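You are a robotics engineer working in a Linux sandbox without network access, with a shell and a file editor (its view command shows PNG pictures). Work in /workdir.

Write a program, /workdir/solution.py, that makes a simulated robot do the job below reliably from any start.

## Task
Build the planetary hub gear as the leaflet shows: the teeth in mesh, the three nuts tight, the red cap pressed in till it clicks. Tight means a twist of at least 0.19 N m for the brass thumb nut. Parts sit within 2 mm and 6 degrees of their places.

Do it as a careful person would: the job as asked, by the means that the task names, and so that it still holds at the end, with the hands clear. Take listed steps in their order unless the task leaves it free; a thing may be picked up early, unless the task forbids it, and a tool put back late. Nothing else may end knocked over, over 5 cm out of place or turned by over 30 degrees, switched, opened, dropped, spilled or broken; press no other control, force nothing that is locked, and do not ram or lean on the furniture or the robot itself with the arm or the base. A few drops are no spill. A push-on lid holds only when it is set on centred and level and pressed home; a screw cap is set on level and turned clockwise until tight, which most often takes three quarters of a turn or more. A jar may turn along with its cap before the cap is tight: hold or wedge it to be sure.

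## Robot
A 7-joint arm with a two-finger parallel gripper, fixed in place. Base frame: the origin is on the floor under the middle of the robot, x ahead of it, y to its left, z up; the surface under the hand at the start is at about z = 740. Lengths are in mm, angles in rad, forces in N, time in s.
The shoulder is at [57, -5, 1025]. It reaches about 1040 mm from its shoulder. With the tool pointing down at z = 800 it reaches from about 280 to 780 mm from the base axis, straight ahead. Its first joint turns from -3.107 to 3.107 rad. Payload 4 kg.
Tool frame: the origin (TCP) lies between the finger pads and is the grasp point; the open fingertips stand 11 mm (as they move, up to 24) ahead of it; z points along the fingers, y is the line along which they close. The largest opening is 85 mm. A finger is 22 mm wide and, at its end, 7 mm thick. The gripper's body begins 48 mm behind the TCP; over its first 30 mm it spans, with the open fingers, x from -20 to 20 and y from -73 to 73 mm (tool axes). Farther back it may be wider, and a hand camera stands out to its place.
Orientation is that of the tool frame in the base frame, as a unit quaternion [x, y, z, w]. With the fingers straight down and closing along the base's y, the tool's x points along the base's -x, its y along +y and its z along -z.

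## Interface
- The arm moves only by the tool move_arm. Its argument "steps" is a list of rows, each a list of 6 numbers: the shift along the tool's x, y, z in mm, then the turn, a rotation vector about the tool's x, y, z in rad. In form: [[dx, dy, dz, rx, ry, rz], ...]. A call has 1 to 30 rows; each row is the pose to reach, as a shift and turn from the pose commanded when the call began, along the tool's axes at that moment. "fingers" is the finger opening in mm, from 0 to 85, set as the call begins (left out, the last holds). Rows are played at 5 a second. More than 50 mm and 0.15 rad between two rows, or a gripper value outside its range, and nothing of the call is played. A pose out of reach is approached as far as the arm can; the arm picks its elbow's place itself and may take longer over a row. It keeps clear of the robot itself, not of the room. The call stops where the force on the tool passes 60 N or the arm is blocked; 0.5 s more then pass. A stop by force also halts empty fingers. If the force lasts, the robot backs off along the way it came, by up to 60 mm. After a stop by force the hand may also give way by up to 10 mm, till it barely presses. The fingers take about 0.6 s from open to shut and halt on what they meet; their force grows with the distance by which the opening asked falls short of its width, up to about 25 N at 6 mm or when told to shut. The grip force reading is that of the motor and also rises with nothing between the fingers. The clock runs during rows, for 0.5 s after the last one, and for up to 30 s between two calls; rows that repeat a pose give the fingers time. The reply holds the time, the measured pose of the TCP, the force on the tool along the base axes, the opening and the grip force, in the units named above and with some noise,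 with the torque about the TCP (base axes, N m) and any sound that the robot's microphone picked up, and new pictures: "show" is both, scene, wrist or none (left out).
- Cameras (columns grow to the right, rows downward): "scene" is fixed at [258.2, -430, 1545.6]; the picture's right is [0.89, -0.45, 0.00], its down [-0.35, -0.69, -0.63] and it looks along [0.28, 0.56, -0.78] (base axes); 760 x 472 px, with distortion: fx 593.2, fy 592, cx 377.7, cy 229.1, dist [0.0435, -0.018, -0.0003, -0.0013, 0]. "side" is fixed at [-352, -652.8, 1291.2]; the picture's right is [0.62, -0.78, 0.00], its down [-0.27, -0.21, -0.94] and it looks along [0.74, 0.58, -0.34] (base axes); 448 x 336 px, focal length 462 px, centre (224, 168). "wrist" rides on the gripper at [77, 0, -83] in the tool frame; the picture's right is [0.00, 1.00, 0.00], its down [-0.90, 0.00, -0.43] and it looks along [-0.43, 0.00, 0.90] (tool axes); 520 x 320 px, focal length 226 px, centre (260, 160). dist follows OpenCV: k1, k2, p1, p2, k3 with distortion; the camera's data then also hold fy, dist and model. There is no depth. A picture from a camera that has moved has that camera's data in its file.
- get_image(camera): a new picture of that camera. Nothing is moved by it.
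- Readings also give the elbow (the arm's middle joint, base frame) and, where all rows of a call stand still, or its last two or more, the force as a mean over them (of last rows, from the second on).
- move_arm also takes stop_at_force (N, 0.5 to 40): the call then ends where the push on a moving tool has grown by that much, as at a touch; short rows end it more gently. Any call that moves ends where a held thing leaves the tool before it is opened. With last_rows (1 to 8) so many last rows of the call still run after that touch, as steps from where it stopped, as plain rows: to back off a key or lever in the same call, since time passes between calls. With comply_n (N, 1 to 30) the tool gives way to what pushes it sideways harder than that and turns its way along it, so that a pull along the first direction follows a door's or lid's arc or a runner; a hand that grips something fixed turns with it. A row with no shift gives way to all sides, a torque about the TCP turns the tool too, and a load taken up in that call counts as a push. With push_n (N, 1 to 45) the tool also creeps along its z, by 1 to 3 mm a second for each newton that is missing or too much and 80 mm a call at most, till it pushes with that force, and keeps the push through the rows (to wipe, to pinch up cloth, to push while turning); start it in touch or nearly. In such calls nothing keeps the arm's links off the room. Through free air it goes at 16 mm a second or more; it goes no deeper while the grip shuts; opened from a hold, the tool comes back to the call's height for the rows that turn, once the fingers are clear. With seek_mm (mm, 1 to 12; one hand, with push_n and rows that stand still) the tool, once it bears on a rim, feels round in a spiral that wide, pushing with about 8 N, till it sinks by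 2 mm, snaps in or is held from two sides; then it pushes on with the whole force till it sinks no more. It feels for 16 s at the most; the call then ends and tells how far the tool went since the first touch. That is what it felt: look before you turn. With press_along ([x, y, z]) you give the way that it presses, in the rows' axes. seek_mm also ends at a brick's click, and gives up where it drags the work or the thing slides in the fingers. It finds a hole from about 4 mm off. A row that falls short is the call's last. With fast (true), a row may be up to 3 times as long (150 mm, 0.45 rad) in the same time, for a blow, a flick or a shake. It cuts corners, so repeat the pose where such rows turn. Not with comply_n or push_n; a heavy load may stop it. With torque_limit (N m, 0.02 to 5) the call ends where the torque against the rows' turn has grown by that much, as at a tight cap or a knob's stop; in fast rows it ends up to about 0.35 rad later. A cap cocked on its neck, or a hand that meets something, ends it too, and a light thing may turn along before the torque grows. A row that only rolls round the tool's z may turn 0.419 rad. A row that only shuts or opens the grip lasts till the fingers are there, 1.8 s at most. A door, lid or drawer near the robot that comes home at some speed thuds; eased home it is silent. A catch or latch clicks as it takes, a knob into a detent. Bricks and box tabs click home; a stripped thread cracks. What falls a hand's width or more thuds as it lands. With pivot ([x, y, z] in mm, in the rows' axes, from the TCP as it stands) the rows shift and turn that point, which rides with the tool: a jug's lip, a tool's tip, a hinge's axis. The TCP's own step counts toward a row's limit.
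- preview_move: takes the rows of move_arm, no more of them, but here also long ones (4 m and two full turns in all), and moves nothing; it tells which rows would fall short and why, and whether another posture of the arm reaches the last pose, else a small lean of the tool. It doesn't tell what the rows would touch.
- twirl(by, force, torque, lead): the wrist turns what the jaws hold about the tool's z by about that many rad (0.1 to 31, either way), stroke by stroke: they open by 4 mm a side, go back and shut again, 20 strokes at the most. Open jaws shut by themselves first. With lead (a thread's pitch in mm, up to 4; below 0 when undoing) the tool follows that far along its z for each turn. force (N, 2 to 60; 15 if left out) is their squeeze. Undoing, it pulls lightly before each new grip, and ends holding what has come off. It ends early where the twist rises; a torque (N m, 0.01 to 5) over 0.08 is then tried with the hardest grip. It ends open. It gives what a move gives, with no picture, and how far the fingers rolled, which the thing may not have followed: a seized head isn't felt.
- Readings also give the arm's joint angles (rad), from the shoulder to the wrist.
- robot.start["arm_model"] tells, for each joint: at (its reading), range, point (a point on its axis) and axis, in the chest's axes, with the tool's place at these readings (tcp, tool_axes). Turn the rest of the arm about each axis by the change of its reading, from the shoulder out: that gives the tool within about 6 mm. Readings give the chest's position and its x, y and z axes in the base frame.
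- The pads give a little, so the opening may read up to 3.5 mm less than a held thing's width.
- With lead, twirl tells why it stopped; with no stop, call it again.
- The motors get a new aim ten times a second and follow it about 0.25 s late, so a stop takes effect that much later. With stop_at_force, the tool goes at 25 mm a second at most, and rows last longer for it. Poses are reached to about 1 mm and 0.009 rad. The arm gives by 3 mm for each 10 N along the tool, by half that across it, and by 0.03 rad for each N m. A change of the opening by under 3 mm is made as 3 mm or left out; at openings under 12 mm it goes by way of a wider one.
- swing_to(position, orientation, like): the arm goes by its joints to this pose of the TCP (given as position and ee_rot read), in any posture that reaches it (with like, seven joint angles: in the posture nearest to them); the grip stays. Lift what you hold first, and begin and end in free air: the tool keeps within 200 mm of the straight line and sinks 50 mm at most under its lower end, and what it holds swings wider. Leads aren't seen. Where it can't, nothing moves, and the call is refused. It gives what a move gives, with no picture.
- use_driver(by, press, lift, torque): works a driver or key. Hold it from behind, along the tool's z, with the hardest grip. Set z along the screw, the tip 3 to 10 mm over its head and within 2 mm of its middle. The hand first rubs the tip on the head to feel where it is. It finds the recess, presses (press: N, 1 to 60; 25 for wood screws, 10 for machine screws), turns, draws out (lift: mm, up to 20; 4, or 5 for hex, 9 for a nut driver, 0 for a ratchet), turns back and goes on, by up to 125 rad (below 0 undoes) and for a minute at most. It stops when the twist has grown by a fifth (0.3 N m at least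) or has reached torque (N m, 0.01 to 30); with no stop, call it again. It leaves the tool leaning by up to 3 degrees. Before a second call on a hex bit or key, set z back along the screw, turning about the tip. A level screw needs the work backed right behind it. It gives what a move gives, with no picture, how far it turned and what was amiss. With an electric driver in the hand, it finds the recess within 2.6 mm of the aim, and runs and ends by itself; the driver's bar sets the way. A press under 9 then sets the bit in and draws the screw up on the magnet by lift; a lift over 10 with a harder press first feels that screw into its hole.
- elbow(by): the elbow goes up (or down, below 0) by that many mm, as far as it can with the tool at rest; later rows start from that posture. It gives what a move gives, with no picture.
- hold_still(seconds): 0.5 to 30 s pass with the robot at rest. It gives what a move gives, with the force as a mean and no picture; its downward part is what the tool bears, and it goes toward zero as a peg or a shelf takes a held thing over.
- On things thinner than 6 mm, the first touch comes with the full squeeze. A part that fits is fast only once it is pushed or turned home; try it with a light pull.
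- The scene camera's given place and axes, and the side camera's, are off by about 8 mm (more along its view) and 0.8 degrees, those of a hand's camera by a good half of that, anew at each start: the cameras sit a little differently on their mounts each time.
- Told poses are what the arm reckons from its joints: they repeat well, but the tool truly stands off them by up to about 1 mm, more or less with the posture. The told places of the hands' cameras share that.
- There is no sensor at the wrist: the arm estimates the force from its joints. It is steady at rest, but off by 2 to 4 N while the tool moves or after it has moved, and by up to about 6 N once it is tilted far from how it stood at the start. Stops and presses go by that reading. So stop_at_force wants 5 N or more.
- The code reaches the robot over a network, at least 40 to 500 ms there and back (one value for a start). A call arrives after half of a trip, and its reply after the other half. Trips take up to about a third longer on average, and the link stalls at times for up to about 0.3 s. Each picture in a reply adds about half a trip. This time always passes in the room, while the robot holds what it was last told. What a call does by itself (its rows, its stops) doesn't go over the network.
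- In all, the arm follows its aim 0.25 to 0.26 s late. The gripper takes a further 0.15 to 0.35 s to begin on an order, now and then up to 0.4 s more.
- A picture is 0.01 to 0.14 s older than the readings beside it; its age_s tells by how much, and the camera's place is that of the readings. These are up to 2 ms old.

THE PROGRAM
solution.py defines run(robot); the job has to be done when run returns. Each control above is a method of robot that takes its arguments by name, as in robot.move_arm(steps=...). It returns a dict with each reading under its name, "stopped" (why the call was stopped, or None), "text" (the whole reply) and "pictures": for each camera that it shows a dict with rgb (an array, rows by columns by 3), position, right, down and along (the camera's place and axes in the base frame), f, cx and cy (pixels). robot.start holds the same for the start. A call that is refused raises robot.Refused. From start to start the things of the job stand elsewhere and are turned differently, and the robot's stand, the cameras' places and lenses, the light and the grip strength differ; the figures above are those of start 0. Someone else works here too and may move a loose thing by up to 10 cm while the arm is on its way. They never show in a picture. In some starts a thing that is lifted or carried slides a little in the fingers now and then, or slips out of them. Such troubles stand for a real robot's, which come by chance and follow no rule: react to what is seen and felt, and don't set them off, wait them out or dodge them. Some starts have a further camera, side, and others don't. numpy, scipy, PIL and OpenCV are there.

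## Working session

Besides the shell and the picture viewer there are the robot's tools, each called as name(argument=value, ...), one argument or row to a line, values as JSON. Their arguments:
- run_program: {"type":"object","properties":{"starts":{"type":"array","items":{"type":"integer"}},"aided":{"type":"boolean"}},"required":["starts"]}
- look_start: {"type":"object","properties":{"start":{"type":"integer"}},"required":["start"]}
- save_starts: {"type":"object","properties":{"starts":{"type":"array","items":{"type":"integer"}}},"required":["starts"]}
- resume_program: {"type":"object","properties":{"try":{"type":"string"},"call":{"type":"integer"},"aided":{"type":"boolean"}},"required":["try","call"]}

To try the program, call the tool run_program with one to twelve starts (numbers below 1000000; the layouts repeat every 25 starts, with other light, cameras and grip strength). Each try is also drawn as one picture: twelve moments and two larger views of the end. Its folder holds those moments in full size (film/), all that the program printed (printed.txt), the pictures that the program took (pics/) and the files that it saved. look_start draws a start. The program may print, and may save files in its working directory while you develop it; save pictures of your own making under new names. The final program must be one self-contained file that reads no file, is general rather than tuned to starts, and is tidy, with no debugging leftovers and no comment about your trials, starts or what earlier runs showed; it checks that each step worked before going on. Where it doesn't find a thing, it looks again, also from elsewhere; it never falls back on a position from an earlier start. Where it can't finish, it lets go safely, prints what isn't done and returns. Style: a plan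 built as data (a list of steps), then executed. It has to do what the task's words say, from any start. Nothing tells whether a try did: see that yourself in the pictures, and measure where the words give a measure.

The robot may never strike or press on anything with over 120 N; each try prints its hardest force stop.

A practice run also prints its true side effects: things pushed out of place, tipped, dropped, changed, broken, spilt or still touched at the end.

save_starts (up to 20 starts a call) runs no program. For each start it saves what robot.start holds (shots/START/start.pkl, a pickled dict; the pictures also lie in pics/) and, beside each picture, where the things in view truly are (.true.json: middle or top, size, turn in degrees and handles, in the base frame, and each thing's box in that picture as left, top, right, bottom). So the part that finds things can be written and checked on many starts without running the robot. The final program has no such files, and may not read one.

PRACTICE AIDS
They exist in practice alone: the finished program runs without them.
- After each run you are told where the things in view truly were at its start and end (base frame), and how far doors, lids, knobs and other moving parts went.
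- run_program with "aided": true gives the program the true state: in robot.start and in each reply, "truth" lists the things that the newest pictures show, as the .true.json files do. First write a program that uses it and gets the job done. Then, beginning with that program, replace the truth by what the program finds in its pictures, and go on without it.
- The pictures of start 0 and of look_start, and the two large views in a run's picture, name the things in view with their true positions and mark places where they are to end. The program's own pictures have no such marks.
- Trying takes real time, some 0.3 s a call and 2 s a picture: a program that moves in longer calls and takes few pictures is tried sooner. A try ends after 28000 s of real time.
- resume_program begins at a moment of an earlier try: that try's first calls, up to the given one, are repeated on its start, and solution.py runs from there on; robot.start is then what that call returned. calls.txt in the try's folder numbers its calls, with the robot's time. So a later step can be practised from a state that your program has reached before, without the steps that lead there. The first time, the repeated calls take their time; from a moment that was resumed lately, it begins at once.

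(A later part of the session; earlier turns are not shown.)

```bash
cd /workdir; sed -n 361,700p src/d_job.py; cat src/z_dev.py
```

```text
        clear = 1.0
        if kind.teeth:
            pose[2], clear = tooth_phase(view, pose, base + kind.tooth_z, kind.tooth_radii, kind.teeth)
        if thing.kind == "cover":
            turns, span = np.arange(0, THIRD, 0.02), np.array([-1.5, 1.5])
            contrast = sum(np.diff(edge_slopes(view, rim, np.array([rim.centre(np.r_[pose[:2], t]) for t in turns]),
                                               base, span)[1]).mean((1, 2)) for rim in COVER_HOLES)
            pose, share = fit_rims(view, kind.rims + COVER_HOLES, np.r_[pose[:2], turns[contrast.argmax()]], base, 1.0, 0.1)
        trace("measure", thing.kind, pose.round(2), (pose[:2] - thing.xy).round(1), round(share, 2), round(clear, 2))
        if share < 0.6 or clear < 0.4:
            return False
        thing.xy, thing.turn = pose[:2], pose[2]
        return True

    def find(self, name):
        """Goes to a loose part of that kind and measures it. Returns it with the grip for it."""
        kind = KINDS[name]

        def doubts(thing):
            return sum(other == name and norm(xy - thing.xy) < 15 for other, xy in self.doubted)

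        for twist in (None, 0.12, -0.12):
            if twist is not None:
                self.take_stock(self.survey(twist), self.wanted_kinds())
            for thing in sorted((t for t in self.things if t.kind == name), key=lambda t: doubts(t) - t.score)[:4]:
                yaw, lean, side = self.choose_grip(thing)
                tips = thing.base + kind.height + (50 if kind.radius > 40 else 20)
                for rise, back in ((0, 40 if kind.radius > 40 else 55), (25, 25)):
                    self.travel(self.eye_pose(thing.xy, yaw, lean, tips + rise, back), fingers=kind.width + 10)
                    if self.measure(self.arm.look(), thing):
                        return thing, self.grip_pose(thing, yaw, lean, side)
                self.doubted.append((name, thing.xy))
                self.forget(thing)
        raise Trouble(f"no {name} was found")

    def pick(self, name):
        """Takes a part with upright fingers. A far one is first fetched with leaning fingers."""
        arm, kind = self.arm, KINDS[name]
        thing, grip = self.find(name)
        above = grip.shifted([0, 0, kind.height - kind.grip_z + 4])
        arm.go(above.at_height(max(arm.pose.place[2], above.place[2])).drawn_back(), above)
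        if arm.feel(grip.place[2], 8.0, 3.0) and arm.place[2] > grip.place[2] + 2.5:
            raise Trouble(f"the fingers met something on the way to the {name}")
        view = arm.look(fingers=0)
        offset = arm.axes.T @ (np.r_[thing.xy, self.floor + thing.base] - arm.place)
        trace("grip", name, offset.round(2), arm.gap, arm.reply["gripper_force"], arm.reply["contact_force"], round(grip.yaw - bearing(thing.xy), 2), grip.lean)
        if abs(arm.gap - kind.width) > 3:
            arm.stay(fingers=kind.width + 10)
            raise Trouble(f"the fingers missed the {name}")
        offset[1] = np.sign(offset[1]) * RING_GRIP_R if name == "ring" else 0
        self.held = Held(thing, offset, thing.turn - grip.yaw, grip)
        self.forget(thing)
        self.check_grip(view)
        arm.go(grip.shifted([0, 0, 18]), step=5.0)
        self.check_hold()
        if grip.lean > 0:
            spot = self.free_spot(kind.radius, thing.xy)
            self.set_down(spot, 0.0, bearing(spot), grip.lean)
            self.pick(name)

    def hold_pose(self, xy, z, yaw, lean=0.0):
        """The tool's pose that puts the middle of the held part's underside at a point."""
        return Pose(np.r_[xy, self.floor + z] - attitude(yaw, lean) @ self.held.offset, yaw, lean)

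    def set_down(self, xy, base, yaw, lean):
        name, pose = self.held.thing.kind, self.hold_pose(xy, base, yaw, lean)
        if name == "pin":
            self.lower_in(xy, yaw, BLOCK_HEIGHT, base)
        else:
            self.travel(pose.shifted([0, 0, 10]))
            self.arm.feel(pose.place[2] - 4)
        self.let_go()
        self.things.append(Thing(name, xy, 9.0, base))

    def let_go(self, margin=6.0):
        arm, kind = self.arm, KINDS[self.held.thing.kind]
        self.held = None
        arm.stay(fingers=kind.width + margin)
        arm.go(arm.pose.shifted([0, 0, kind.height - kind.grip_z + 6]).drawn_back(), step=10.0)

    def check_grip(self, view):
        """Measures how the part sits in the fingers, and hides it in the view."""
        arm, held = self.arm, self.held
        kind = KINDS[held.thing.kind]
        foot = arm.place + arm.axes @ held.offset
        rims = kind.rims + (COVER_HOLES if held.thing.kind == "cover" else [])
        guess = np.r_[foot[:2], held.turn + arm.pose.yaw]
        pose, share = fit_rims(view, rims, guess, foot[2], 4.0, 0.1)
        trace("inhand", held.thing.kind, (arm.axes.T @ np.r_[pose[:2] - foot[:2], 0])[:2].round(2), round(np.degrees(pose[2] - guess[2]), 1), round(share, 2), arm.gap)
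        view.hide(np.vstack([circle(foot, kind.radius + 3, foot[2] + z) for z in (0, kind.height)]))

    # ------------------------------------------------------------ putting in

    def height(self):
        """Of the held part's underside."""
        return self.arm.place[2] - self.held.offset[2] - self.floor

    def lower_in(self, xy, yaw, enter, seat, slack=1.5):
        """Takes the held part from above the height `enter`, where it meets the build, down to `seat`."""
        arm, name = self.arm, self.held.thing.kind
        above = self.hold_pose(xy, enter + 3, yaw)
        self.travel(above)
        for attempt in range(4):
            arm.feel(self.floor + seat - 1.5 + self.held.offset[2], 7.0)
            self.check_hold()
            trace("lowered", name, round(self.height() - seat, 2), (arm.place - above.place)[:2].round(2), arm.reply["contact_force"])
            if self.height() < seat + slack:
                return
            if name in ("planet", "sun") and self.height() < enter - 6:
                turn = np.pi / KINDS[name].teeth * (-1) ** attempt
                arm.roll(turn * (1 + attempt), step=0.03, push_n=5)
                arm.ease_off(5)
            else:
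                arm.seek(10, 2.5 + attempt)
        raise Trouble(f"the {name} does not go home")

    def check_seat(self, name, index, yaw):
        """Looks whether the part that was let go sits in its place."""
        kind = KINDS[name]
        view = self.look_at_build(self.seat(name, index), yaw, 25)
        seat = np.r_[self.seat(name, index), self.carrier[2]]
        pose, share = fit_rims(view, kind.rims, seat, self.floor + kind.seat, 3.0)
        trace("seat", name, index, (pose - seat)[:2].round(2), round(share, 2))

    # ------------------------------------------------------------ the steps

    def place_carrier(self, _):
        self.carrier = None
        views = self.survey()
        self.take_stock(views, ["carrier"])
        if not self.things:
            raise Trouble("the carrier was not found")
        xy = max(self.things, key=lambda t: t.score).xy
        self.things = []
        self.calibrate(xy)
        self.take_stock(views, self.wanted_kinds())
        self.draw_carrier_in()

    def fit_ring(self, _):
        self.pick("ring")
        yaw = self.work_yaw(self.carrier[:2], self.carrier[2] - np.sign(self.held.offset[1]) * np.pi / 2, THIRD)
        self.look_at_build(self.carrier[:2], yaw, 75)
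        self.lower_in(self.carrier[:2], yaw, FLOOR_Z + 4, DECK_Z)
        grip = np.arctan2(*(self.arm.place[:2] - self.carrier[:2])[::-1])
        self.let_go()
        for angle in (grip + THIRD, grip - THIRD):
            xy = self.carrier[:2] + polar(57, angle)
            if Pose(np.r_[xy, self.floor + 60], bearing(xy)).in_reach():
                top = self.touch(xy, self.work_yaw(xy), self.floor + DECK_Z + 19, 0, 6) - self.floor
                trace("ringtop", round(top, 2))
        self.check_seat("ring", 0, self.work_yaw(self.carrier[:2]))

    def fit_pin(self, index):
        self.pick("pin")
        yaw = self.work_yaw(self.seat("pin", index))
        self.look_at_build(self.seat("pin", index), yaw)
        self.lower_in(self.seat("pin", index), yaw, FLOOR_Z, KINDS["pin"].seat, 3.0)
        self.let_go()
        self.check_seat("pin", index, yaw)

    def fit_washer(self, index):
        self.pick("washer")
        yaw = self.work_yaw(self.seat("washer", index))
        self.look_at_build(self.seat("washer", index), yaw)
        self.lower_in(self.seat("washer", index), yaw, *((48, 37) if index < 3 else (POST_Z, 29)))
        self.let_go(4)
        self.check_seat("washer", index, yaw)

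    def fit_planet(self, index):
        self.pick("planet")
        yaw = self.work_yaw(self.seat("planet", index))
        view = self.look_at_build(self.seat("planet", index), yaw, 45)
        ring, out = KINDS["ring"], self.carrier[2] + index * THIRD
        phase, clear = tooth_phase(view, self.carrier, self.floor + ring.seat + ring.tooth_z, ring.tooth_radii, 42)
        tooth = out + wrap(phase - out, 2 * np.pi / 42) * 42 / 15 + np.pi / 15
        trace("ringphase", np.degrees(phase).round(2), round(clear, 2))
        self.lower_in(self.seat("planet", index), yaw + wrap(tooth - self.held.turn - yaw, 2 * np.pi / 15), 48, 17)
        self.let_go()
        self.check_seat("planet", index, yaw)

    def fit_sun(self, _):
        self.pick("sun")
        yaw = self.work_yaw(self.carrier[:2], self.carrier[2] + THIRD / 4, THIRD / 2)
        view = self.look_at_build(self.carrier[:2], yaw, 45)
        planet, waves = KINDS["planet"], []
        for k in range(3):
            phase, clear = tooth_phase(view, self.seat("planet", k), self.floor + planet.seat + planet.tooth_z, planet.tooth_radii, 15)
            out = self.carrier[2] + k * THIRD
            tooth = out - wrap(phase - out - np.pi, 2 * np.pi / 15) * 15 / 12 + np.pi / 12
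            trace("planetphase", np.degrees(wrap(tooth, np.pi / 6)).round(1), round(clear, 2))
            waves.append(clear ** 2 * np.exp(12j * tooth))
        self.lower_in(self.carrier[:2], yaw + wrap(np.angle(sum(waves)) / 12 - self.held.turn - yaw, 2 * np.pi / 12), 42, 17)
        self.let_go(4)
        self.check_seat("sun", 0, yaw)

    def fit_cover(self, _):
        self.pick("cover")
        yaw = self.work_yaw(self.carrier[:2], self.carrier[2] - self.held.turn, THIRD)
        self.look_at_build(self.carrier[:2], yaw, 85)
        yaw += wrap(self.carrier[2] - self.held.turn - yaw, THIRD)
        self.lower_in(self.carrier[:2], yaw, STUD_Z, KINDS["cover"].seat)
        self.let_go()
        self.check_seat("cover", 0, self.work_yaw(self.carrier[:2]))

    def stroke_range(self, xy):
        """The lowest and highest yaw between which the hand can roll over a stud."""
        heading, runs = bearing(xy), [[]]
        for yaw in heading + np.linspace(-3.0, 3.0, 25):
            if self.clearance([Pose(np.r_[xy, self.floor + 87], yaw)], 32, self.fixed) > 0:
                runs[-1].append(yaw)
            else:
                runs.append([])
        widest = max(runs, key=len)
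        if len(widest) < 4:
            raise Trouble("there is no room to turn the nut")
        return widest[0], widest[-1]

    def fit_nut(self, index):
        arm, nut = self.arm, KINDS["nut"]
        self.pick("nut")
        low, high = self.stroke_range(self.seat("nut", index))
        yaw = np.clip(bearing(self.seat("nut", index)), min(low + 2.5, high), high)
        self.look_at_build(self.seat("nut", index), yaw)
        xy = self.seat("nut", index)
        self.travel(self.hold_pose(xy, STUD_Z + 3, yaw))
        arm.feel(arm.pose.place[2] - 8, 6.0, 1.0)
        trace("on stud", round(self.height(), 2), round(low - yaw, 2), round(high - yaw, 2))
        for _ in range(3):
            arm.send([arm.pose.shifted([0, 0, -1.3])])
            arm.roll(low - arm.pose.yaw)
            resting = arm.place[2]
            caught = arm.feel(resting + 5, 6.0, 1.0)
            trace("pull", caught, round(resting - self.held.offset[2] - self.floor, 2), round(arm.place[2] - resting, 2), arm.reply["contact_force"])
            if caught:
                break
            arm.roll(high - low)
            arm.feel(resting - 4, 6.0, 1.0)
        else:
            raise Trouble("the nut does not take on its thread")
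        self.held = None
        arm.stay(fingers=nut.width + 7)
        arm.go(Pose(np.r_[xy, self.floor + NUT_TIPS + tip_length(nut.width)], arm.pose.yaw))
        for _ in range(int(55 / (high - low)) + 1):
            arm.roll(high - arm.pose.yaw, wait=3, fingers=nut.width + 7)
            stopped = arm.roll(low - high, wait=3, fingers=nut.width - 2.5, torque_limit=0.2)
            trace("stroke", stopped, round(high - arm.pose.yaw, 2), (arm.place - np.r_[xy, self.floor + 24]).round(1), arm.gap, arm.reply["gripper_force"], arm.reply["ft_torque"][2], arm.reply["contact_force"])
            if stopped:
                break
        for _ in range(3):
            arm.stay(fingers=nut.width + 7)
            middle = np.clip(bearing(xy) + 0.4, low + 0.8, high)
            arm.go(Pose(np.r_[xy, self.floor + NUT_TIPS + tip_length(nut.width)], arm.pose.yaw))
            arm.roll(middle - arm.pose.yaw + 1e-3)
            arm.stay(fingers=0)
            before = arm.reply["ft_torque"][2]
            stopped = arm.roll(-0.7, step=0.025, torque_limit=0.27)
            wound = arm.reply["ft_torque"][2]
            arm.stay(fingers=nut.width + 7)
            trace("tighten", stopped, round(middle - arm.pose.yaw, 3), before, wound, arm.reply["ft_torque"][2])
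        top = self.touch(xy, middle, self.floor + nut.seat + nut.height, 8, 8) - self.floor
        trace("nuttop", round(top, 2))
        self.built.append(("nut", index))
        self.check_seat("nut", index, self.work_yaw(xy))

    def fit_cap(self, _):
        arm, cap = self.arm, KINDS["cap"]
        self.pick("cap")
        yaw = self.work_yaw(self.carrier[:2], self.carrier[2] + THIRD / 4, THIRD / 2)
        self.look_at_build(self.carrier[:2], yaw)
        arm.sounds = []
        self.lower_in(self.carrier[:2], yaw, 62, cap.seat, 3.0)
        self.let_go(3.5)
        top = self.floor + cap.seat + cap.height
        trace("captop", round(self.touch(self.carrier[:2], yaw, top, 0, 6) - self.floor, 2), arm.sounds)
        for force in (16, 28, 40):
            arm.feel(top + tip_length(0) - 5 - GIVE * force, force, 1.0)
            trace("press", force, round(arm.place[2] - self.floor - 24.1, 2), arm.sounds)
            if arm.sounds:
                break
        self.built.append(("cap", 0))
        self.check_seat("cap", 0, yaw)

    def recover(self):
        """Puts a held part back where it was taken from."""
        if self.held:
            thing, grip = self.held.thing, self.held.grip
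            self.set_down(thing.xy, thing.base, grip.yaw, grip.lean)


@dataclass
class Step:
    part: str
    index: int
    action: Callable


# Survey views: heading from the shoulder, the camera's distance from it, and the tool's lean.
SURVEY = [(0.7, 420, 0.2), (-0.1, 420, 0.2), (-0.28, 560, 0.44), (0.28, 560, 0.44), (0.8, 560, 0.44),
          (0.7, 650, 0.73), (0.25, 650, 0.73), (-0.2, 650, 0.73)]
# Views of the carrier: turn from its heading, lean, height of the fingertips, and distance back from it.
CALIBRATION = [(0, 0, 66, 40), (0, 0.5, 66, 0), (1.6, 0, 66, 30), (1.6, 0, 140, 10), (-1.6, 0, 140, 10), (-1.6, 0, 66, 30)]

PLAN = [
    Step("carrier", 0, Job.place_carrier),
    Step("ring", 0, Job.fit_ring),
    *[Step("pin", k, Job.fit_pin) for k in range(3)],
    *[Step("washer", k, Job.fit_washer) for k in range(4)],
    *[Step("planet", k, Job.fit_planet) for k in range(3)],
    Step("sun", 0, Job.fit_sun),
    Step("cover", 0, Job.fit_cover),
    *[Step("nut", k, Job.fit_nut) for k in range(3)],
    Step("cap", 0, Job.fit_cap),
]


def run(robot):
    job = Job(robot)
    trace("JOB", job)
    for step in PLAN:
        for attempt in range(3):
            if (step.part, step.index) in job.built:
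                break
            try:
                job.recover()
                trace("STEP", step.part, step.index)
                step.action(job, step.index)
                job.built.append((step.part, step.index))
            except Trouble as trouble:
                trace("TROUBLE", trouble)
        if (step.part, step.index) not in job.built:
            return
    job.arm.go(job.arm.pose.shifted([0, 0, 80]).drawn_back(520))


# ---- development harness
import pickle as _pk, traceback as _tb, copy as _cp, time as _tm
_LOG, _LINES, _run, _N, _JOB, _STATES, _RESUME, _T = [], [], run, [0], [], {}, [], [0.0]
np.set_printoptions(suppress=True, linewidth=200)
def trace(*a):
    if a[0] == "JOB":
        _JOB.append(a[1])
        if _RESUME:
            st = _pk.loads(_RESUME[0]); a[1].arm.mount = st.pop("mount")
            st["things"] = [Thing(**t) for t in st["things"]]; a[1].__dict__.update(st)
        return
    if a[0] == "STEP" and _JOB:
        st = {k: v for k, v in _JOB[0].__dict__.items() if k not in ("robot", "arm", "held", "things")}
        st["things"] = [dict(t.__dict__) for t in _JOB[0].things]; st["mount"] = _JOB[0].arm.mount
        _STATES[_N[0]] = _pk.dumps(st)
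        a = a + ("t", _T[0], "cpu", round(_tm.process_time(), 1))
    line = f"[{_N[0]}] " + " ".join(str(x) for x in a).replace("\n", " | ")
    _LINES.append(line); _LOG.append(("trace", line, None))
class _Spy:
    def __init__(s, r): s._r = r
    def __getattr__(s, k):
        v = getattr(s._r, k)
        if k in ("start", "Refused") or not callable(v): return v
        def f(**kw):
            rep = v(**kw); _N[0] += 1; _T[0] = rep.get("t", _T[0])
            _LOG.append((k, {a: (b if a != "steps" else (len(b), b[-1])) for a, b in kw.items()}, rep))
            if rep.get("heard"): trace("SOUND", rep["heard"])
            if rep.get("stopped") and not ({"stop_at_force", "torque_limit"} & set(kw)): trace("STOPPED", rep["stopped"][:150])
            return rep
        return f
def run(robot):
    try:
        _run(_Spy(robot))
    except Exception:
        trace("CRASH", _tb.format_exc()[-700:])
    finally:
        _pk.dump(_LOG, open("log.pkl", "wb")); _pk.dump(_STATES, open("states.pkl", "wb")); open("trace.txt", "w").write("\n".join(_LINES) + "\n")
        print([l for l in _LINES if "STEP" in l][-1:], *[l[:110] for l in _LINES if "TROUBLE" in l or "CRASH" in l][-3:], sep="\n")
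```

```bash
cd /workdir; cut -c1-200 runs/010_start5/trace.txt
```

```text
[0] STEP carrier 0 t 0.0 cpu 0.6
[19] stock carrier2.2@614,119
[32] calib [ -2.268   2.439   2.565  -0.004  -0.001   0.001 609.084 121.077   0.931 739.774  -0.289   0.275] 0.07783808134528297
[34] calib [ -2.2689   2.3773   2.6432  -0.0042  -0.0013   0.0008 609.0865 121.0798   0.9311 739.6     -0.287    0.3052] 0.07980417305551823
[34] stock planet1.8@392,-217 pin1.8@425,270 pin1.8@450,234 pin1.8@476,198 washer1.5@471,-11 washer1.4@466,-57 sun1.3@456,8 nut2.3@737,-170 cap2.0@544,-273 washer1.6@461,-102 planet1.9@644,-67 ring2.1
[34] STEP ring 0 t 62.5 cpu 4.9
[36] measure ring [647.55 284.68   0.07] [ 6.1 -4.3] 1.0 0.88
[39] grip ring [  0.14 -55.16  30.73] 11.7 36.7 [1.6, 0.1, 1.5] 0.01 0.0
[39] inhand ring [-0.69 -0.07] 0.0 0.91 11.7
[42] inhand ring [-0.34  0.36] 0.0 0.98 11.7
[42] carrier [-0.123  0.11  -0.   ] 0.99
[44] lowered ring -0.23 [0.43 0.01] [0.5, -0.5, -2.1]
[48] ringtop 31.0
[50] ringtop 31.1
[52] carrier [-0.086 -0.177 -0.001] 0.64
[52] seat ring 0 [ 0.   -0.32] 0.52
[52] STEP pin 0 t 98.0 cpu 5.3
[54] measure pin [424.92 270.64   0.  ] [0.1 0.8] 1.0 1.0
[57] grip pin [-0.03  0.26 54.6 ] 9.9 36.6 [1.2, 1.7, 1.1] -0.0 0.0
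[57] inhand pin [-0.04 -0.09] 0.0 0.83 9.9
[60] inhand pin [-0.85  0.12] 0.0 0.5 9.9
[60] carrier [ 0.161 -0.092  0.001] 0.95
[62] lowered pin -0.1 [0.5  0.08] [2.0, 1.2, 1.8]
[66] carrier [ 0.092 -0.065  0.003] 0.95
[66] seat pin 0 [0.15 0.08] 1.0
[66] STEP pin 1 t 119.6 cpu 5.6
[68] measure pin [449.43 233.98   0.  ] [-0.9 -0. ] 1.0 1.0
[71] grip pin [-0.22 -0.23 54.9 ] 9.9 37.0 [0.1, -0.4, 0.8] -0.0 0.0
[71] inhand pin [-0.42 -0.95] 0.0 0.43 9.9
[74] inhand pin [ 0.45 -0.06] 0.0 0.62 9.9
[74] carrier [-0.038  0.441 -0.002] 0.98
[76] lowered pin -0.5 [-0.07  0.05] [0.0, -0.4, 2.8]
[80] carrier [-0.118 -0.083  0.   ] 0.9
[80] seat pin 1 [-0.6   0.12] 0.75
[80] STEP pin 2 t 141.2 cpu 5.9
[82] measure pin [474.22 197.54   0.  ] [-1.5 -0.6] 1.0 1.0
[85] grip pin [ 0.58  0.61 54.9 ] 9.9 36.4 [-0.9, -0.5, 0.1] -0.0 0.0
[85] inhand pin [-0.64  0.16] 0.0 0.57 9.9
[88] inhand pin [-0.25 -0.41] 0.0 0.57 9.9
[88] carrier [ 0.038  0.05  -0.002] 0.86
[90] lowered pin -0.3 [0.48 0.3 ] [-0.3, -0.4, 2.0]
[94] carrier [-0.115 -0.118 -0.001] 0.86
[94] seat pin 2 [0.29 0.08] 1.0
[94] STEP washer 0 t 162.4 cpu 6.1
[96] measure washer [ 461.1  -101.45   -0.  ] [0.5 0.3] 1.0 1.0
[99] grip washer [-0.44  0.03 21.3 ] 26.1 37.4 [-0.4, -0.5, 1.2] 0.14 0.0
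[99] inhand washer [-0.07 -0.29] -0.0 0.71 26.1
[102] inhand washer [ 0.32 -0.54] 0.0 0.75 26.1
[102] carrier [ 0.197 -0.076  0.004] 0.94
[104] lowered washer -1.1 [-0.19  0.06] [0.1, -0.2, 0.3]
[108] carrier [-0.137 -0.147  0.   ] 0.79
[108] seat washer 0 [ 0.18 -0.34] 0.63
[108] STEP washer 1 t 184.1 cpu 6.4
[110] measure washer [469.44  -9.88   0.  ] [-1.1  1.2] 1.0 1.0
[113] grip washer [ 0.04  0.54 21.  ] 26.1 36.7 [2.0, 0.5, 1.2] -0.08 0.0
[113] inhand washer [ 0.02 -0.34] -0.0 0.77 26.1
[116] inhand washer [0.38 0.09] 0.0 0.97 26.1
[116] carrier [ 0.459  0.161 -0.002] 0.95
[118] lowered washer -1.1 [-0.35 -0.14] [0.2, 0.0, 1.2]
[122] carrier [-0.189  0.205 -0.001] 0.92
[122] seat washer 1 [-0.72  0.06] 0.51
[122] STEP washer 2 t 205.6 cpu 6.7
[124] measure washer [465.4  -55.73   0.  ] [-1.   1.7] 1.0 1.0
[127] grip washer [-0.03  0.07 21.2 ] 26.1 36.7 [0.7, 0.4, 0.9] 0.03 0.0
[127] inhand washer [ 0.39 -0.11] -0.0 0.75 26.1
[130] inhand washer [ 0.53 -0.15] 0.0 0.93 26.1
[130] carrier [-0.234 -0.021 -0.002] 0.88
[132] lowered washer -2.0 [0.68 0.04] [0.3, 1.4, 0.2]
[136] carrier [-0.073 -0.047  0.003] 0.86
[136] seat washer 2 [-0.27 -0.72] 0.59
[136] STEP washer 3 t 226.7 cpu 7.0
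[146] reaim [-1.7 -1.2 -1.3] 0.012 [1.1, 0.7, 1.1]
[158] stock planet2.0@465,68 planet1.6@473,198 planet1.6@424,270 planet1.5@447,235 sun1.1@483,5 planet1.9@392,-216 nut2.4@737,-170 cap2.0@544,-273 nut2.2@620,-127 planet2.0@644,-68 cover1.6@755,435 su
[178] stock planet1.8@392,-217 cap2.0@543,-272 planet1.6@474,191 planet1.3@450,227 nut2.2@619,-125 planet2.0@643,-66 washer1.6@456,-148 nut2.0@616,-256 planet1.9@463,68 sun1.8@821,-143 planet1.6@426,2
[180] measure washer [ 456.83 -147.31   -0.  ] [0.7 0.8] 1.0 1.0
[183] grip washer [-0.38  0.01 21.5 ] 26.1 36.8 [0.6, 0.3, 0.3] 0.25 0.0
[183] inhand washer [ 0.61 -0.36] 0.0 0.65 26.1
[186] inhand washer [ 0.27 -0.12] 0.0 0.95 26.1
[186] carrier [ 0.143 -0.023 -0.   ] 0.85
[188] lowered washer -0.6 [ 0.47 -0.11] [1.3, 0.4, 0.6]
[192] carrier [0.082 0.066 0.001] 0.89
[192] seat washer 3 [-0.56 -0.08] 0.64
[192] STEP planet 0 t 309.4 cpu 10.8
[194] measure planet [643.44 -65.51   0.19] [0.3 0.4] 1.0 0.9
[197] grip planet [-0.2  -0.44 40.3 ] 20.1 36.7 [0.0, -0.1, 0.7] -0.0 0.0
[197] inhand planet [-0.37 -0.37] 0.0 0.92 20.1
[200] inhand planet [-0.53 -0.19] 0.0 0.96 20.1
[200] carrier [-0.144 -0.244 -0.001] 0.95
[200] ringphase 2.04 0.81
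[202] lowered planet 11.9 [ 0.09 -0.19] [0.3, -0.4, -0.2]
[205] lowered planet -0.2 [ 0.59 -0.49] [0.6, -1.1, -0.5]
[209] carrier [ 0.087 -0.188  0.001] 0.78
[209] seat planet 0 [-0.02 -0.51] 0.88
[209] STEP planet 1 t 336.5 cpu 11.1
[211] measure planet [463.25  69.04  -0.2 ] [0.5 0.6] 1.0 0.92
[214] grip planet [-0.48 -0.4  40.1 ] 19.2 37.0 [0.5, 0.7, 0.3] -0.0 0.0
[214] inhand planet [ 0.12 -0.32] 0.0 0.92 19.2
[217] inhand planet [-0.68 -0.47] 0.0 1.0 19.2
[217] carrier [-0.041  0.546 -0.002] 0.92
[217] ringphase -4.09 0.93
[220] lowered planet -0.1 [ 0.33 -0.28] [-1.3, -0.5, 2.8]
[224] carrier [ 0.276 -0.358 -0.003] 0.91
[224] seat planet 1 [-0.46 -0.07] 0.92
[224] STEP planet 2 t 360.7 cpu 11.4
[226] measure planet [ 391.77 -215.05   -0.04] [-0.7  1.8] 1.0 0.93
[229] grip planet [-0.28 -0.47 39.7 ] 20.1 36.9 [0.5, -0.2, -0.1] -0.0 0.0
[229] inhand planet [-0.09 -0.54] 0.0 0.81 20.1
[232] inhand planet [-0.27  0.13] 0.0 0.96 20.1
[232] carrier [-0.281  0.323 -0.002] 0.78
[232] ringphase -3.73 0.81
[235] lowered planet 0.0 [-0.01  0.03] [-0.1, -0.3, 1.4]
[239] carrier [-0.075 -0.082  0.001] 0.74
[239] seat planet 2 [-0.73 -0.18] 0.88
[239] STEP sun 0 t 386.7 cpu 11.7
[241] measure sun [ 821.57 -141.97   -0.18] [0.4 0.8] 0.96 0.72
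[244] grip sun [-17.7   -0.09  38.95] 18.9 36.6 [0.8, 1.1, 1.4] 0.52 0.6
[244] inhand sun [-0.32  0.1 ] 0.0 0.74 18.9
[251] measure sun [669.89  -9.66  -0.  ] [-0.1  0.3] 1.0 0.85
[254] grip sun [-0.1   0.24 39.8 ] 18.9 36.8 [0.9, 0.4, 1.0] -0.0 0.0
[254] inhand sun [-0.26 -0.41] 0.0 0.83 18.9
[257] inhand sun [-0.32 -0.07] 0.0 0.91 18.9
[257] carrier [-0.03  -0.063  0.003] 0.84
[257] planetphase -5.7 0.84
[257] planetphase -0.8 0.96
[257] planetphase -3.2 0.94
[259] lowered sun -0.1 [ 0.47 -0.34] [-0.2, 0.3, 2.4]
[263] carrier [ 0.245 -0.223  0.008] 0.84
[263] seat sun 0 [0.31 0.19] 1.0
[263] STEP cover 0 t 427.6 cpu 12.1
[265] measure cover [754.77 435.27   0.84] [0.1 0.2] 0.93 1.0
[268] grip cover [-10.03  -0.04  31.69] 34.8 36.6 [0.8, 1.0, 1.7] -0.0 0.44999999999999996
[268] inhand cover [-0.06 -0.24] 0.0 0.94 34.8
[275] measure cover [590.54 330.15   0.83] [0.5 0.2] 0.96 1.0
[278] grip cover [ 0.23  0.67 29.8 ] 34.8 36.6 [0.7, 0.8, -0.2] 0.0 0.0
[278] inhand cover [-0.17  0.06] 0.2 0.76 34.8
[281] inhand cover [ 0.01 -0.27] 0.2 0.72 34.8
[281] carrier [-0.092  0.112 -0.008] 0.82
[283] lowered cover -0.5 [0.59 0.15] [0.6, -0.1, 1.0]
[287] carrier [ 0.1   -0.1    0.003] 0.92
[287] seat cover 0 [0.48 0.17] 0.77
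[287] STEP nut 0 t 469.6 cpu 12.9
[289] measure nut [ 736.72 -169.51    0.  ] [0.2 2.1] 1.0 1.0
[292] grip nut [-0.45 -0.38 38.3 ] 24.9 37.2 [0.8, 0.8, 0.4] -0.0 0.0
[292] inhand nut [-0.12 -0.42] -0.0 0.74 24.9
[295] inhand nut [ 0.37 -0.17] 0.0 0.7 24.9
[295] carrier [ 0.055  0.165 -0.   ] 0.96
[297] on stud 54.1 -3.0 3.0
[300] pull True 53.5 0.0 [-1.5, -1.1, 0.8]
[303] reaim [1.3 1.7 0.2] 0.008 [0.2, 0.6, 0.7]
[306] stroke False 6.0 [ 0.3 -0.3 61.9] 24.0 17.3 -0.13 [0.2, -0.2, -1.9]
[308] stroke False 6.0 [-0.4 -0.6 63.4] 24.9 17.2 -0.06 [-0.4, -0.9, -0.6]
[310] stroke False 6.0 [-0.7 -0.4 62.6] 24.3 17.3 0.16 [-0.8, -1.7, 0.3]
[312] stroke False 6.0 [-0.2 -0.6 62.3] 24.9 17.0 -0.03 [1.3, 0.4, -2.0]
[314] stroke False 6.0 [-0.6 -0.5 62.8] 24.3 17.2 0.03 [1.4, -0.3, 0.2]
[316] stroke True 5.82 [ 0.3 -0.5 63.6] 24.9 17.8 -0.07 [1.4, -0.4, 0.3]
[322] tighten True 0.059 0.1 0.05 0.08
[328] tighten True 0.019 0.0 -0.14 0.0
[334] tighten True 0.102 0.03 -0.06 0.0
[336] nuttop 70.4
[338] carrier [ 0.24   0.199 -0.006] 0.83
[338] seat nut 0 [-0.02  0.22] 0.76
[338] STEP nut 1 t 615.1 cpu 13.5
[340] measure nut [ 619.62 -124.18    0.  ] [0.7 0.7] 1.0 1.0
[343] grip nut [-0.19 -0.27 37.6 ] 24.9 36.6 [0.9, 0.3, 0.2] -0.0 0.0
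[343] inhand nut [-0.08  0.01] -0.0 0.92 24.9
[346] inhand nut [-0.53 -0.41] 0.0 0.68 24.9
[346] carrier [-0.487 -0.012  0.004] 0.96
[348] on stud 54.0 -3.0 3.0
[351] pull True 53.5 0.0 [-2.1, -1.4, 0.8]
[355] stroke False 6.0 [ 0.5 -0.3 61.8] 24.3 17.0 0.07 [-1.3, -3.1, 0.0]
[357] stroke False 6.0 [ 0.6  0.1 62.3] 24.3 17.1 0.07 [-1.3, -2.2, -0.6]
[359] stroke False 6.0 [ 0.1 -0.3 61.9] 24.9 16.9 0.06 [-2.1, -3.5, -0.3]
[361] stroke False 6.0 [ 0.5 -0.1 62.4] 24.3 17.6 -0.06 [-1.7, -2.7, 0.3]
[363] stroke True 0.92 [ 0.4 -1.1 62.8] 24.9 17.2 0.1 [1.5, -0.9, 0.8]
[369] tighten False 0.699 0.0 -0.04 -0.05
[375] tighten False 0.699 -0.09 0.07 0.07
[381] tighten False 0.699 -0.02 -0.09 -0.09
[383] nuttop 71.5
[385] carrier [ 0.219 -0.1   -0.007] 0.92
[385] seat nut 1 [-0.19 -0.  ] 0.78
[385] STEP nut 2 t 754.6 cpu 14.2
[387] measure nut [ 614.73 -253.38   -0.  ] [-0.9  2.7] 1.0 1.0
[390] grip nut [ 0.43 -0.23 37.6 ] 24.0 36.5 [2.6, -0.6, 1.0] -0.0 0.0
[390] inhand nut [-0.23 -0.31] 0.0 0.92 24.0
[393] inhand nut [ 0.17 -0.13] 0.0 0.88 24.0
[393] carrier [-0.063 -0.082 -0.004] 0.75
[395] on stud 54.3 -3.0 3.0
[398] pull True 53.8 0.0 [0.6, -0.2, -1.5]
[402] stroke False 6.0 [-0.  -0.1 61.8] 24.9 17.2 -0.02 [-0.1, 0.2, 0.9]
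[404] stroke True 0.31 [ 0.3  0.1 63.3] 24.3 16.8 -0.05 [0.0, 0.2, 0.3]
[410] tighten False 0.699 -0.03 0.02 0.01
[416] tighten False 0.699 -0.09 0.12 0.06
[422] tighten False 0.699 -0.1 0.08 0.06
[424] nuttop 74.6
[426] carrier [-0.547 -0.099 -0.005] 0.66
[426] seat nut 2 [-0.85  0.11] 0.59
[426] STEP cap 0 t 851.3 cpu 14.8
[428] measure cap [ 543.51 -273.12    0.  ] [ 0.4 -1.3] 1.0 1.0
[431] grip cap [ 0.55  0.2  32.8 ] 30.0 37.4 [1.3, -0.4, 0.9] 0.0 0.0
[431] inhand cap [-0.78 -0.51] 0.0 0.81 30.0
[434] inhand cap [-0.38 -0.37] 0.0 0.78 30.0
[434] carrier [0.462 0.047 0.007] 0.94
[436] lowered cap 0.3 [0.34 0.3 ] [0.7, 0.3, 5.2]
[440] captop 73.2 []
[441] SOUND snap
[441] press 16 72.2 ['snap']
[443] carrier [ 0.125 -0.084 -0.003] 0.81
[443] seat cap 0 [0.53 0.49] 0.54
```

```bash
cd /workdir; for s in 1 2 6 10 13; do echo == $s; grep -n -v calib runs/010_start$s/trace.txt | head -24 | cut -c1-260; done
```

```text
== 1
1:[0] STEP carrier 0 t 0.0 cpu 0.6
2:[19] stock carrier2.0@662,230 carrier1.3@1115,-30
5:[34] stock nut2.4@488,218 sun1.2@508,100 nut2.4@422,-24 nut2.3@421,136 planet2.0@592,46 washer2.0@524,40 washer1.9@525,86 washer1.9@525,-6 washer1.8@525,-52 cap2.0@687,-172 planet2.1@656,-33 sun1.8@689,58 planet1.3@832,86 ring2.2@711,422 pin1.7@545,467 pin1.
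6:[34] STEP ring 0 t 70.9 cpu 5.5
7:[36] measure ring [721.18 420.57   0.07] [ 9.9 -1. ] 0.99 0.89
8:[39] grip ring [-3.09 54.95 31.59] 12.8 21.7 [-1.7, -0.9, 0.2] 0.27 0.15
9:[39] inhand ring [0.65 0.23] 0.0 0.72 12.8
10:[41] STOPPED stopped in row 4: the held thing left the tool; the commanded pose is now the measured one
11:[41] TROUBLE a move ended early (stopped in row 4: the held thing left the tool; the commanded pose is now the measured one)
12:[43] reaim [-0.2 -0.4  2.6] 0.005 [-0.9, -2.2, 3.3]
13:[45] reaim [0.6 0.3 2.5] 0.01 [-1.5, -2.7, 5.6]
14:[47] reaim [ 0.9 -0.2  2.4] 0.013 [-0.6, -1.8, 7.2]
15:[47] TROUBLE the hand does not get to its place
16:[49] reaim [-0.6  0.5  2.9] 0.006 [-2.1, -2.0, 11.3]
17:[51] reaim [-0.3  0.8  2.9] 0.006 [-4.1, -3.6, 14.2]
18:[53] reaim [-0.4  0.8  2.9] 0.008 [-4.4, -3.2, 17.1]
19:[53] TROUBLE the hand does not get to its place
== 2
1:[0] STEP carrier 0 t 0.0 cpu 0.6
2:[19] stock carrier2.3@450,172
5:[34] stock nut2.2@523,-77 planet2.1@647,77 nut2.6@514,-140 nut2.2@623,-229 planet1.2@874,31 washer1.9@602,-37 washer1.8@594,-83 washer1.8@609,8 washer1.8@586,-128 ring2.1@730,345 pin1.8@514,317 pin1.8@536,355 pin1.8@557,394 sun1.3@596,31 sun2.0@724,159 cover
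6:[34] STEP ring 0 t 73.0 cpu 5.2
7:[36] measure ring [740.02 341.5   -0.01] [ 9.7 -4. ] 1.0 0.85
8:[39] grip ring [-0.53 55.36 30.82] 12.0 21.7 [-0.7, 0.4, 1.3] 0.79 0.0
9:[39] inhand ring [-0.13  0.84] 0.0 0.73 12.0
10:[41] STOPPED stopped in row 4: the held thing left the tool; the commanded pose is now the measured one
11:[41] TROUBLE a move ended early (stopped in row 4: the held thing left the tool; the commanded pose is now the measured one)
12:[42] TROUBLE the ring slipped out of the fingers
13:[42] STEP ring 0 t 91.6 cpu 5.4
14:[61] stock sun1.4@589,30 nut2.6@521,-77 nut2.3@623,-229 planet1.9@679,-160 washer1.9@592,-82 washer1.9@609,9 washer1.8@585,-128 planet1.3@872,161 nut2.4@515,-141 planet2.1@647,77 washer1.9@602,-38 planet1.2@880,46 sun1.1@626,19 ring2.2@718,344 pin1.8@516,31
15:[63] measure ring [728.54 337.79   0.01] [10.3 -6.1] 1.0 0.8
16:[66] grip ring [ 0.47 55.8  29.59] 12.4 21.3 [-2.5, 0.9, 0.2] 0.53 0.0
17:[66] inhand ring [0.07 1.32] 0.0 0.78 12.4
18:[69] inhand ring [1.61 0.46] 0.0 0.56 12.4
19:[69] carrier [-0.156  0.106 -0.   ] 1.0
20:[71] lowered ring 4.91 [-0.45  0.94] [-0.3, 1.3, -0.2]
21:[72] seek [439.4 218.8 784.1] [-3.6, 3.8, 1.1] 
22:[74] lowered ring 2.81 [0.15 0.94] [-3.0, 2.4, -0.1]
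23:[75] seek [439.2 219.2 780.8] [-4.2, 6.4, 4.2] , 1.0]]
24:[77] lowered ring -0.49 [1.15 0.44] [-4.2, 3.5, 2.1]
25:[80] reaim [ 1.6 -3.4 -0.1] 0.006 [0.8, 0.1, 0.4]
26:[83] ringtop 30.9
== 6
1:[0] STEP carrier 0 t 0.0 cpu 0.6
2:[19] stock carrier2.3@610,190 carrier1.2@854,-10
5:[34] stock pin1.8@451,238 pin1.8@468,278 pin1.8@485,318 sun1.3@459,64 sun1.2@488,67 planet2.1@385,165 washer2.1@475,50 washer2.1@480,4 cap2.0@397,-64 washer2.0@484,-42 washer1.9@489,-88 nut2.7@663,36 planet2.3@581,-187 planet2.2@746,12 planet1.2@806,202 ring
6:[34] STEP ring 0 t 68.2 cpu 5.4
7:[36] measure ring [676.25 356.11  -0.01] [ 4.9 -3.2] 1.0 0.83
8:[39] grip ring [ -0.54 -55.94  30.5 ] 11.5 20.0 [1.5, 1.1, -1.1] 0.01 0.0
9:[39] inhand ring [-0.99 -0.28] 0.0 0.92 11.5
10:[41] STOPPED stopped in row 6: the held thing left the tool; the commanded pose is now the measured one
11:[41] TROUBLE a move ended early (stopped in row 6: the held thing left the tool; the commanded pose is now the measured one)
12:[43] reaim [0.2 0.5 2.1] 0.006 [-0.7, -2.3, 4.8]
13:[45] reaim [0.  0.4 2.1] 0.006 [-0.5, -0.5, 4.7]
14:[47] reaim [0.  0.4 2. ] 0.008 [-2.2, -0.4, 7.4]
15:[47] TROUBLE the hand does not get to its place
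16:[49] reaim [ 0.1 -1.   2.2] 0.003 [-3.9, -2.0, 11.2]
17:[51] reaim [ 0.8 -0.5  2.1] 0.003 [-5.4, -4.8, 13.9]
18:[53] reaim [ 0.8 -0.5  2.1] 0.007 [-3.2, -4.4, 15.4]
19:[53] TROUBLE the hand does not get to its place
== 10
1:[0] STEP carrier 0 t 0.0 cpu 0.6
2:[19] stock carrier2.3@582,180
5:[34] stock washer1.6@498,29 nut1.5@354,-82 washer1.5@506,-16 planet2.0@551,-207 nut1.9@440,217 cap2.0@643,-252 planet1.9@628,13 planet1.8@864,-128 washer1.5@524,-106 ring2.0@681,433 pin1.8@471,381 pin1.8@478,338 pin1.8@484,294 cover1.6@516,590 sun1.2@509,52 
6:[34] STEP ring 0 t 71.0 cpu 5.3
7:[36] measure ring [687.63 433.15   0.03] [6.7 0.2] 0.97 0.92
8:[39] grip ring [ 0.13 55.55 30.38] 12.4 20.8 [-2.3, -2.1, 0.9] 1.04 0.0
9:[39] inhand ring [-0.1   0.76] 0.0 0.86 12.4
10:[41] TROUBLE the ring slipped out of the fingers
11:[41] STEP ring 0 t 90.1 cpu 5.5
12:[42] STOPPED stopped in row 1: the held thing left the tool; the commanded pose is now the measured one
13:[42] TROUBLE a move ended early (stopped in row 1: the held thing left the tool; the commanded pose is now the measured one)
14:[42] STEP ring 0 t 90.7 cpu 5.5
15:[61] stock nut2.0@439,215 sun1.2@480,44 planet2.0@551,-207 nut1.9@354,-82 cap2.0@642,-251 washer1.7@516,-61 nut2.0@718,308 ring1.9@593,84 planet1.7@629,10 sun1.7@651,-133 washer1.5@523,-106 pin1.8@472,381 pin1.8@478,338 pin1.8@484,294 cover1.6@517,590 plane
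16:[63] measure ring [594.62  82.56   0.03] [ 1.6 -1.8] 0.34 0.46
17:[65] measure ring [594.28  82.47   0.03] [ 1.3 -1.9] 0.39 0.36
18:[84] stock pin1.8@473,379 pin1.8@480,336 pin1.8@486,292 washer1.7@499,29 washer1.7@507,-16 nut1.9@355,-81 nut1.8@440,217 washer1.4@516,-61 washer1.4@525,-106 cap2.0@643,-252 planet1.7@631,11 planet1.9@551,-207 sun1.8@651,-134 ring2.0@592,83 cover1.6@517,590
19:[86] measure ring [594.62  82.71   0.03] [ 2.5 -0.7] 0.35 0.44
20:[88] measure ring [593.95  82.63   0.03] [ 1.8 -0.8] 0.39 0.33
21:[88] TROUBLE no ring was found
== 13
1:[0] STEP carrier 0 t 0.0 cpu 0.6
2:[7] reaim [-1.8 -0.3 -1.1] 0.012 [0.2, 1.5, -0.5]
3:[21] stock carrier2.4@730,192
6:[36] stock nut2.2@583,138 pin1.7@438,285 pin1.7@454,244 pin1.7@471,203 nut2.1@447,24 planet2.1@547,-289 planet1.9@688,-187 sun1.8@728,-273 washer1.6@704,3 cover1.6@422,454 washer1.5@685,-39 pin1.4@856,-23 pin1.4@867,-66 pin1.4@879,-108 planet2.0@519,91 ring2
7:[40] dragged [-33.   -9.5] [-31.   -8.6   0.1] [5.2, 2.3, -0.8] 10.1
8:[43] carrier at [699.34 183.86   1.37] 1.0
9:[43] STEP ring 0 t 90.3 cpu 5.2
10:[45] measure ring [793.4  444.38  -0.04] [5.6 1.1] 1.0 0.79
11:[48] grip ring [ -8.99 -55.64  32.16] 12.3 22.2 [1.5, 0.9, -2.1] 0.0 0.44999999999999996
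12:[48] inhand ring [ 0.99 -0.71] 0.0 0.98 12.3
13:[50] reaim [ 0.8 -0.5  2.5] 0.007 [1.2, 1.2, -8.5]
14:[52] STOPPED stopped in row 6: the held thing left the tool; the commanded pose is now the measured one
15:[52] TROUBLE a move ended early (stopped in row 6: the held thing left the tool; the commanded pose is now the measured one)
16:[54] reaim [0.2 0.1 2.4] 0.008 [-0.9, -0.2, 0.5]
17:[56] reaim [0.6 0.1 2.4] 0.01 [-2.1, -1.1, 2.4]
18:[58] reaim [0.6 0.2 2.4] 0.004 [-1.4, -0.5, 3.4]
19:[58] TROUBLE the hand does not get to its place
20:[60] reaim [-0.2  0.2  2.4] 0.004 [-1.2, -1.6, 8.1]
21:[62] reaim [-0.2  0.2  2.4] 0.004 [-3.1, -2.6, 10.3]
22:[64] reaim [-0.1  0.3  2.4] 0.004 [-4.0, -3.0, 12.1]
23:[64] TROUBLE the hand does not get to its place
```

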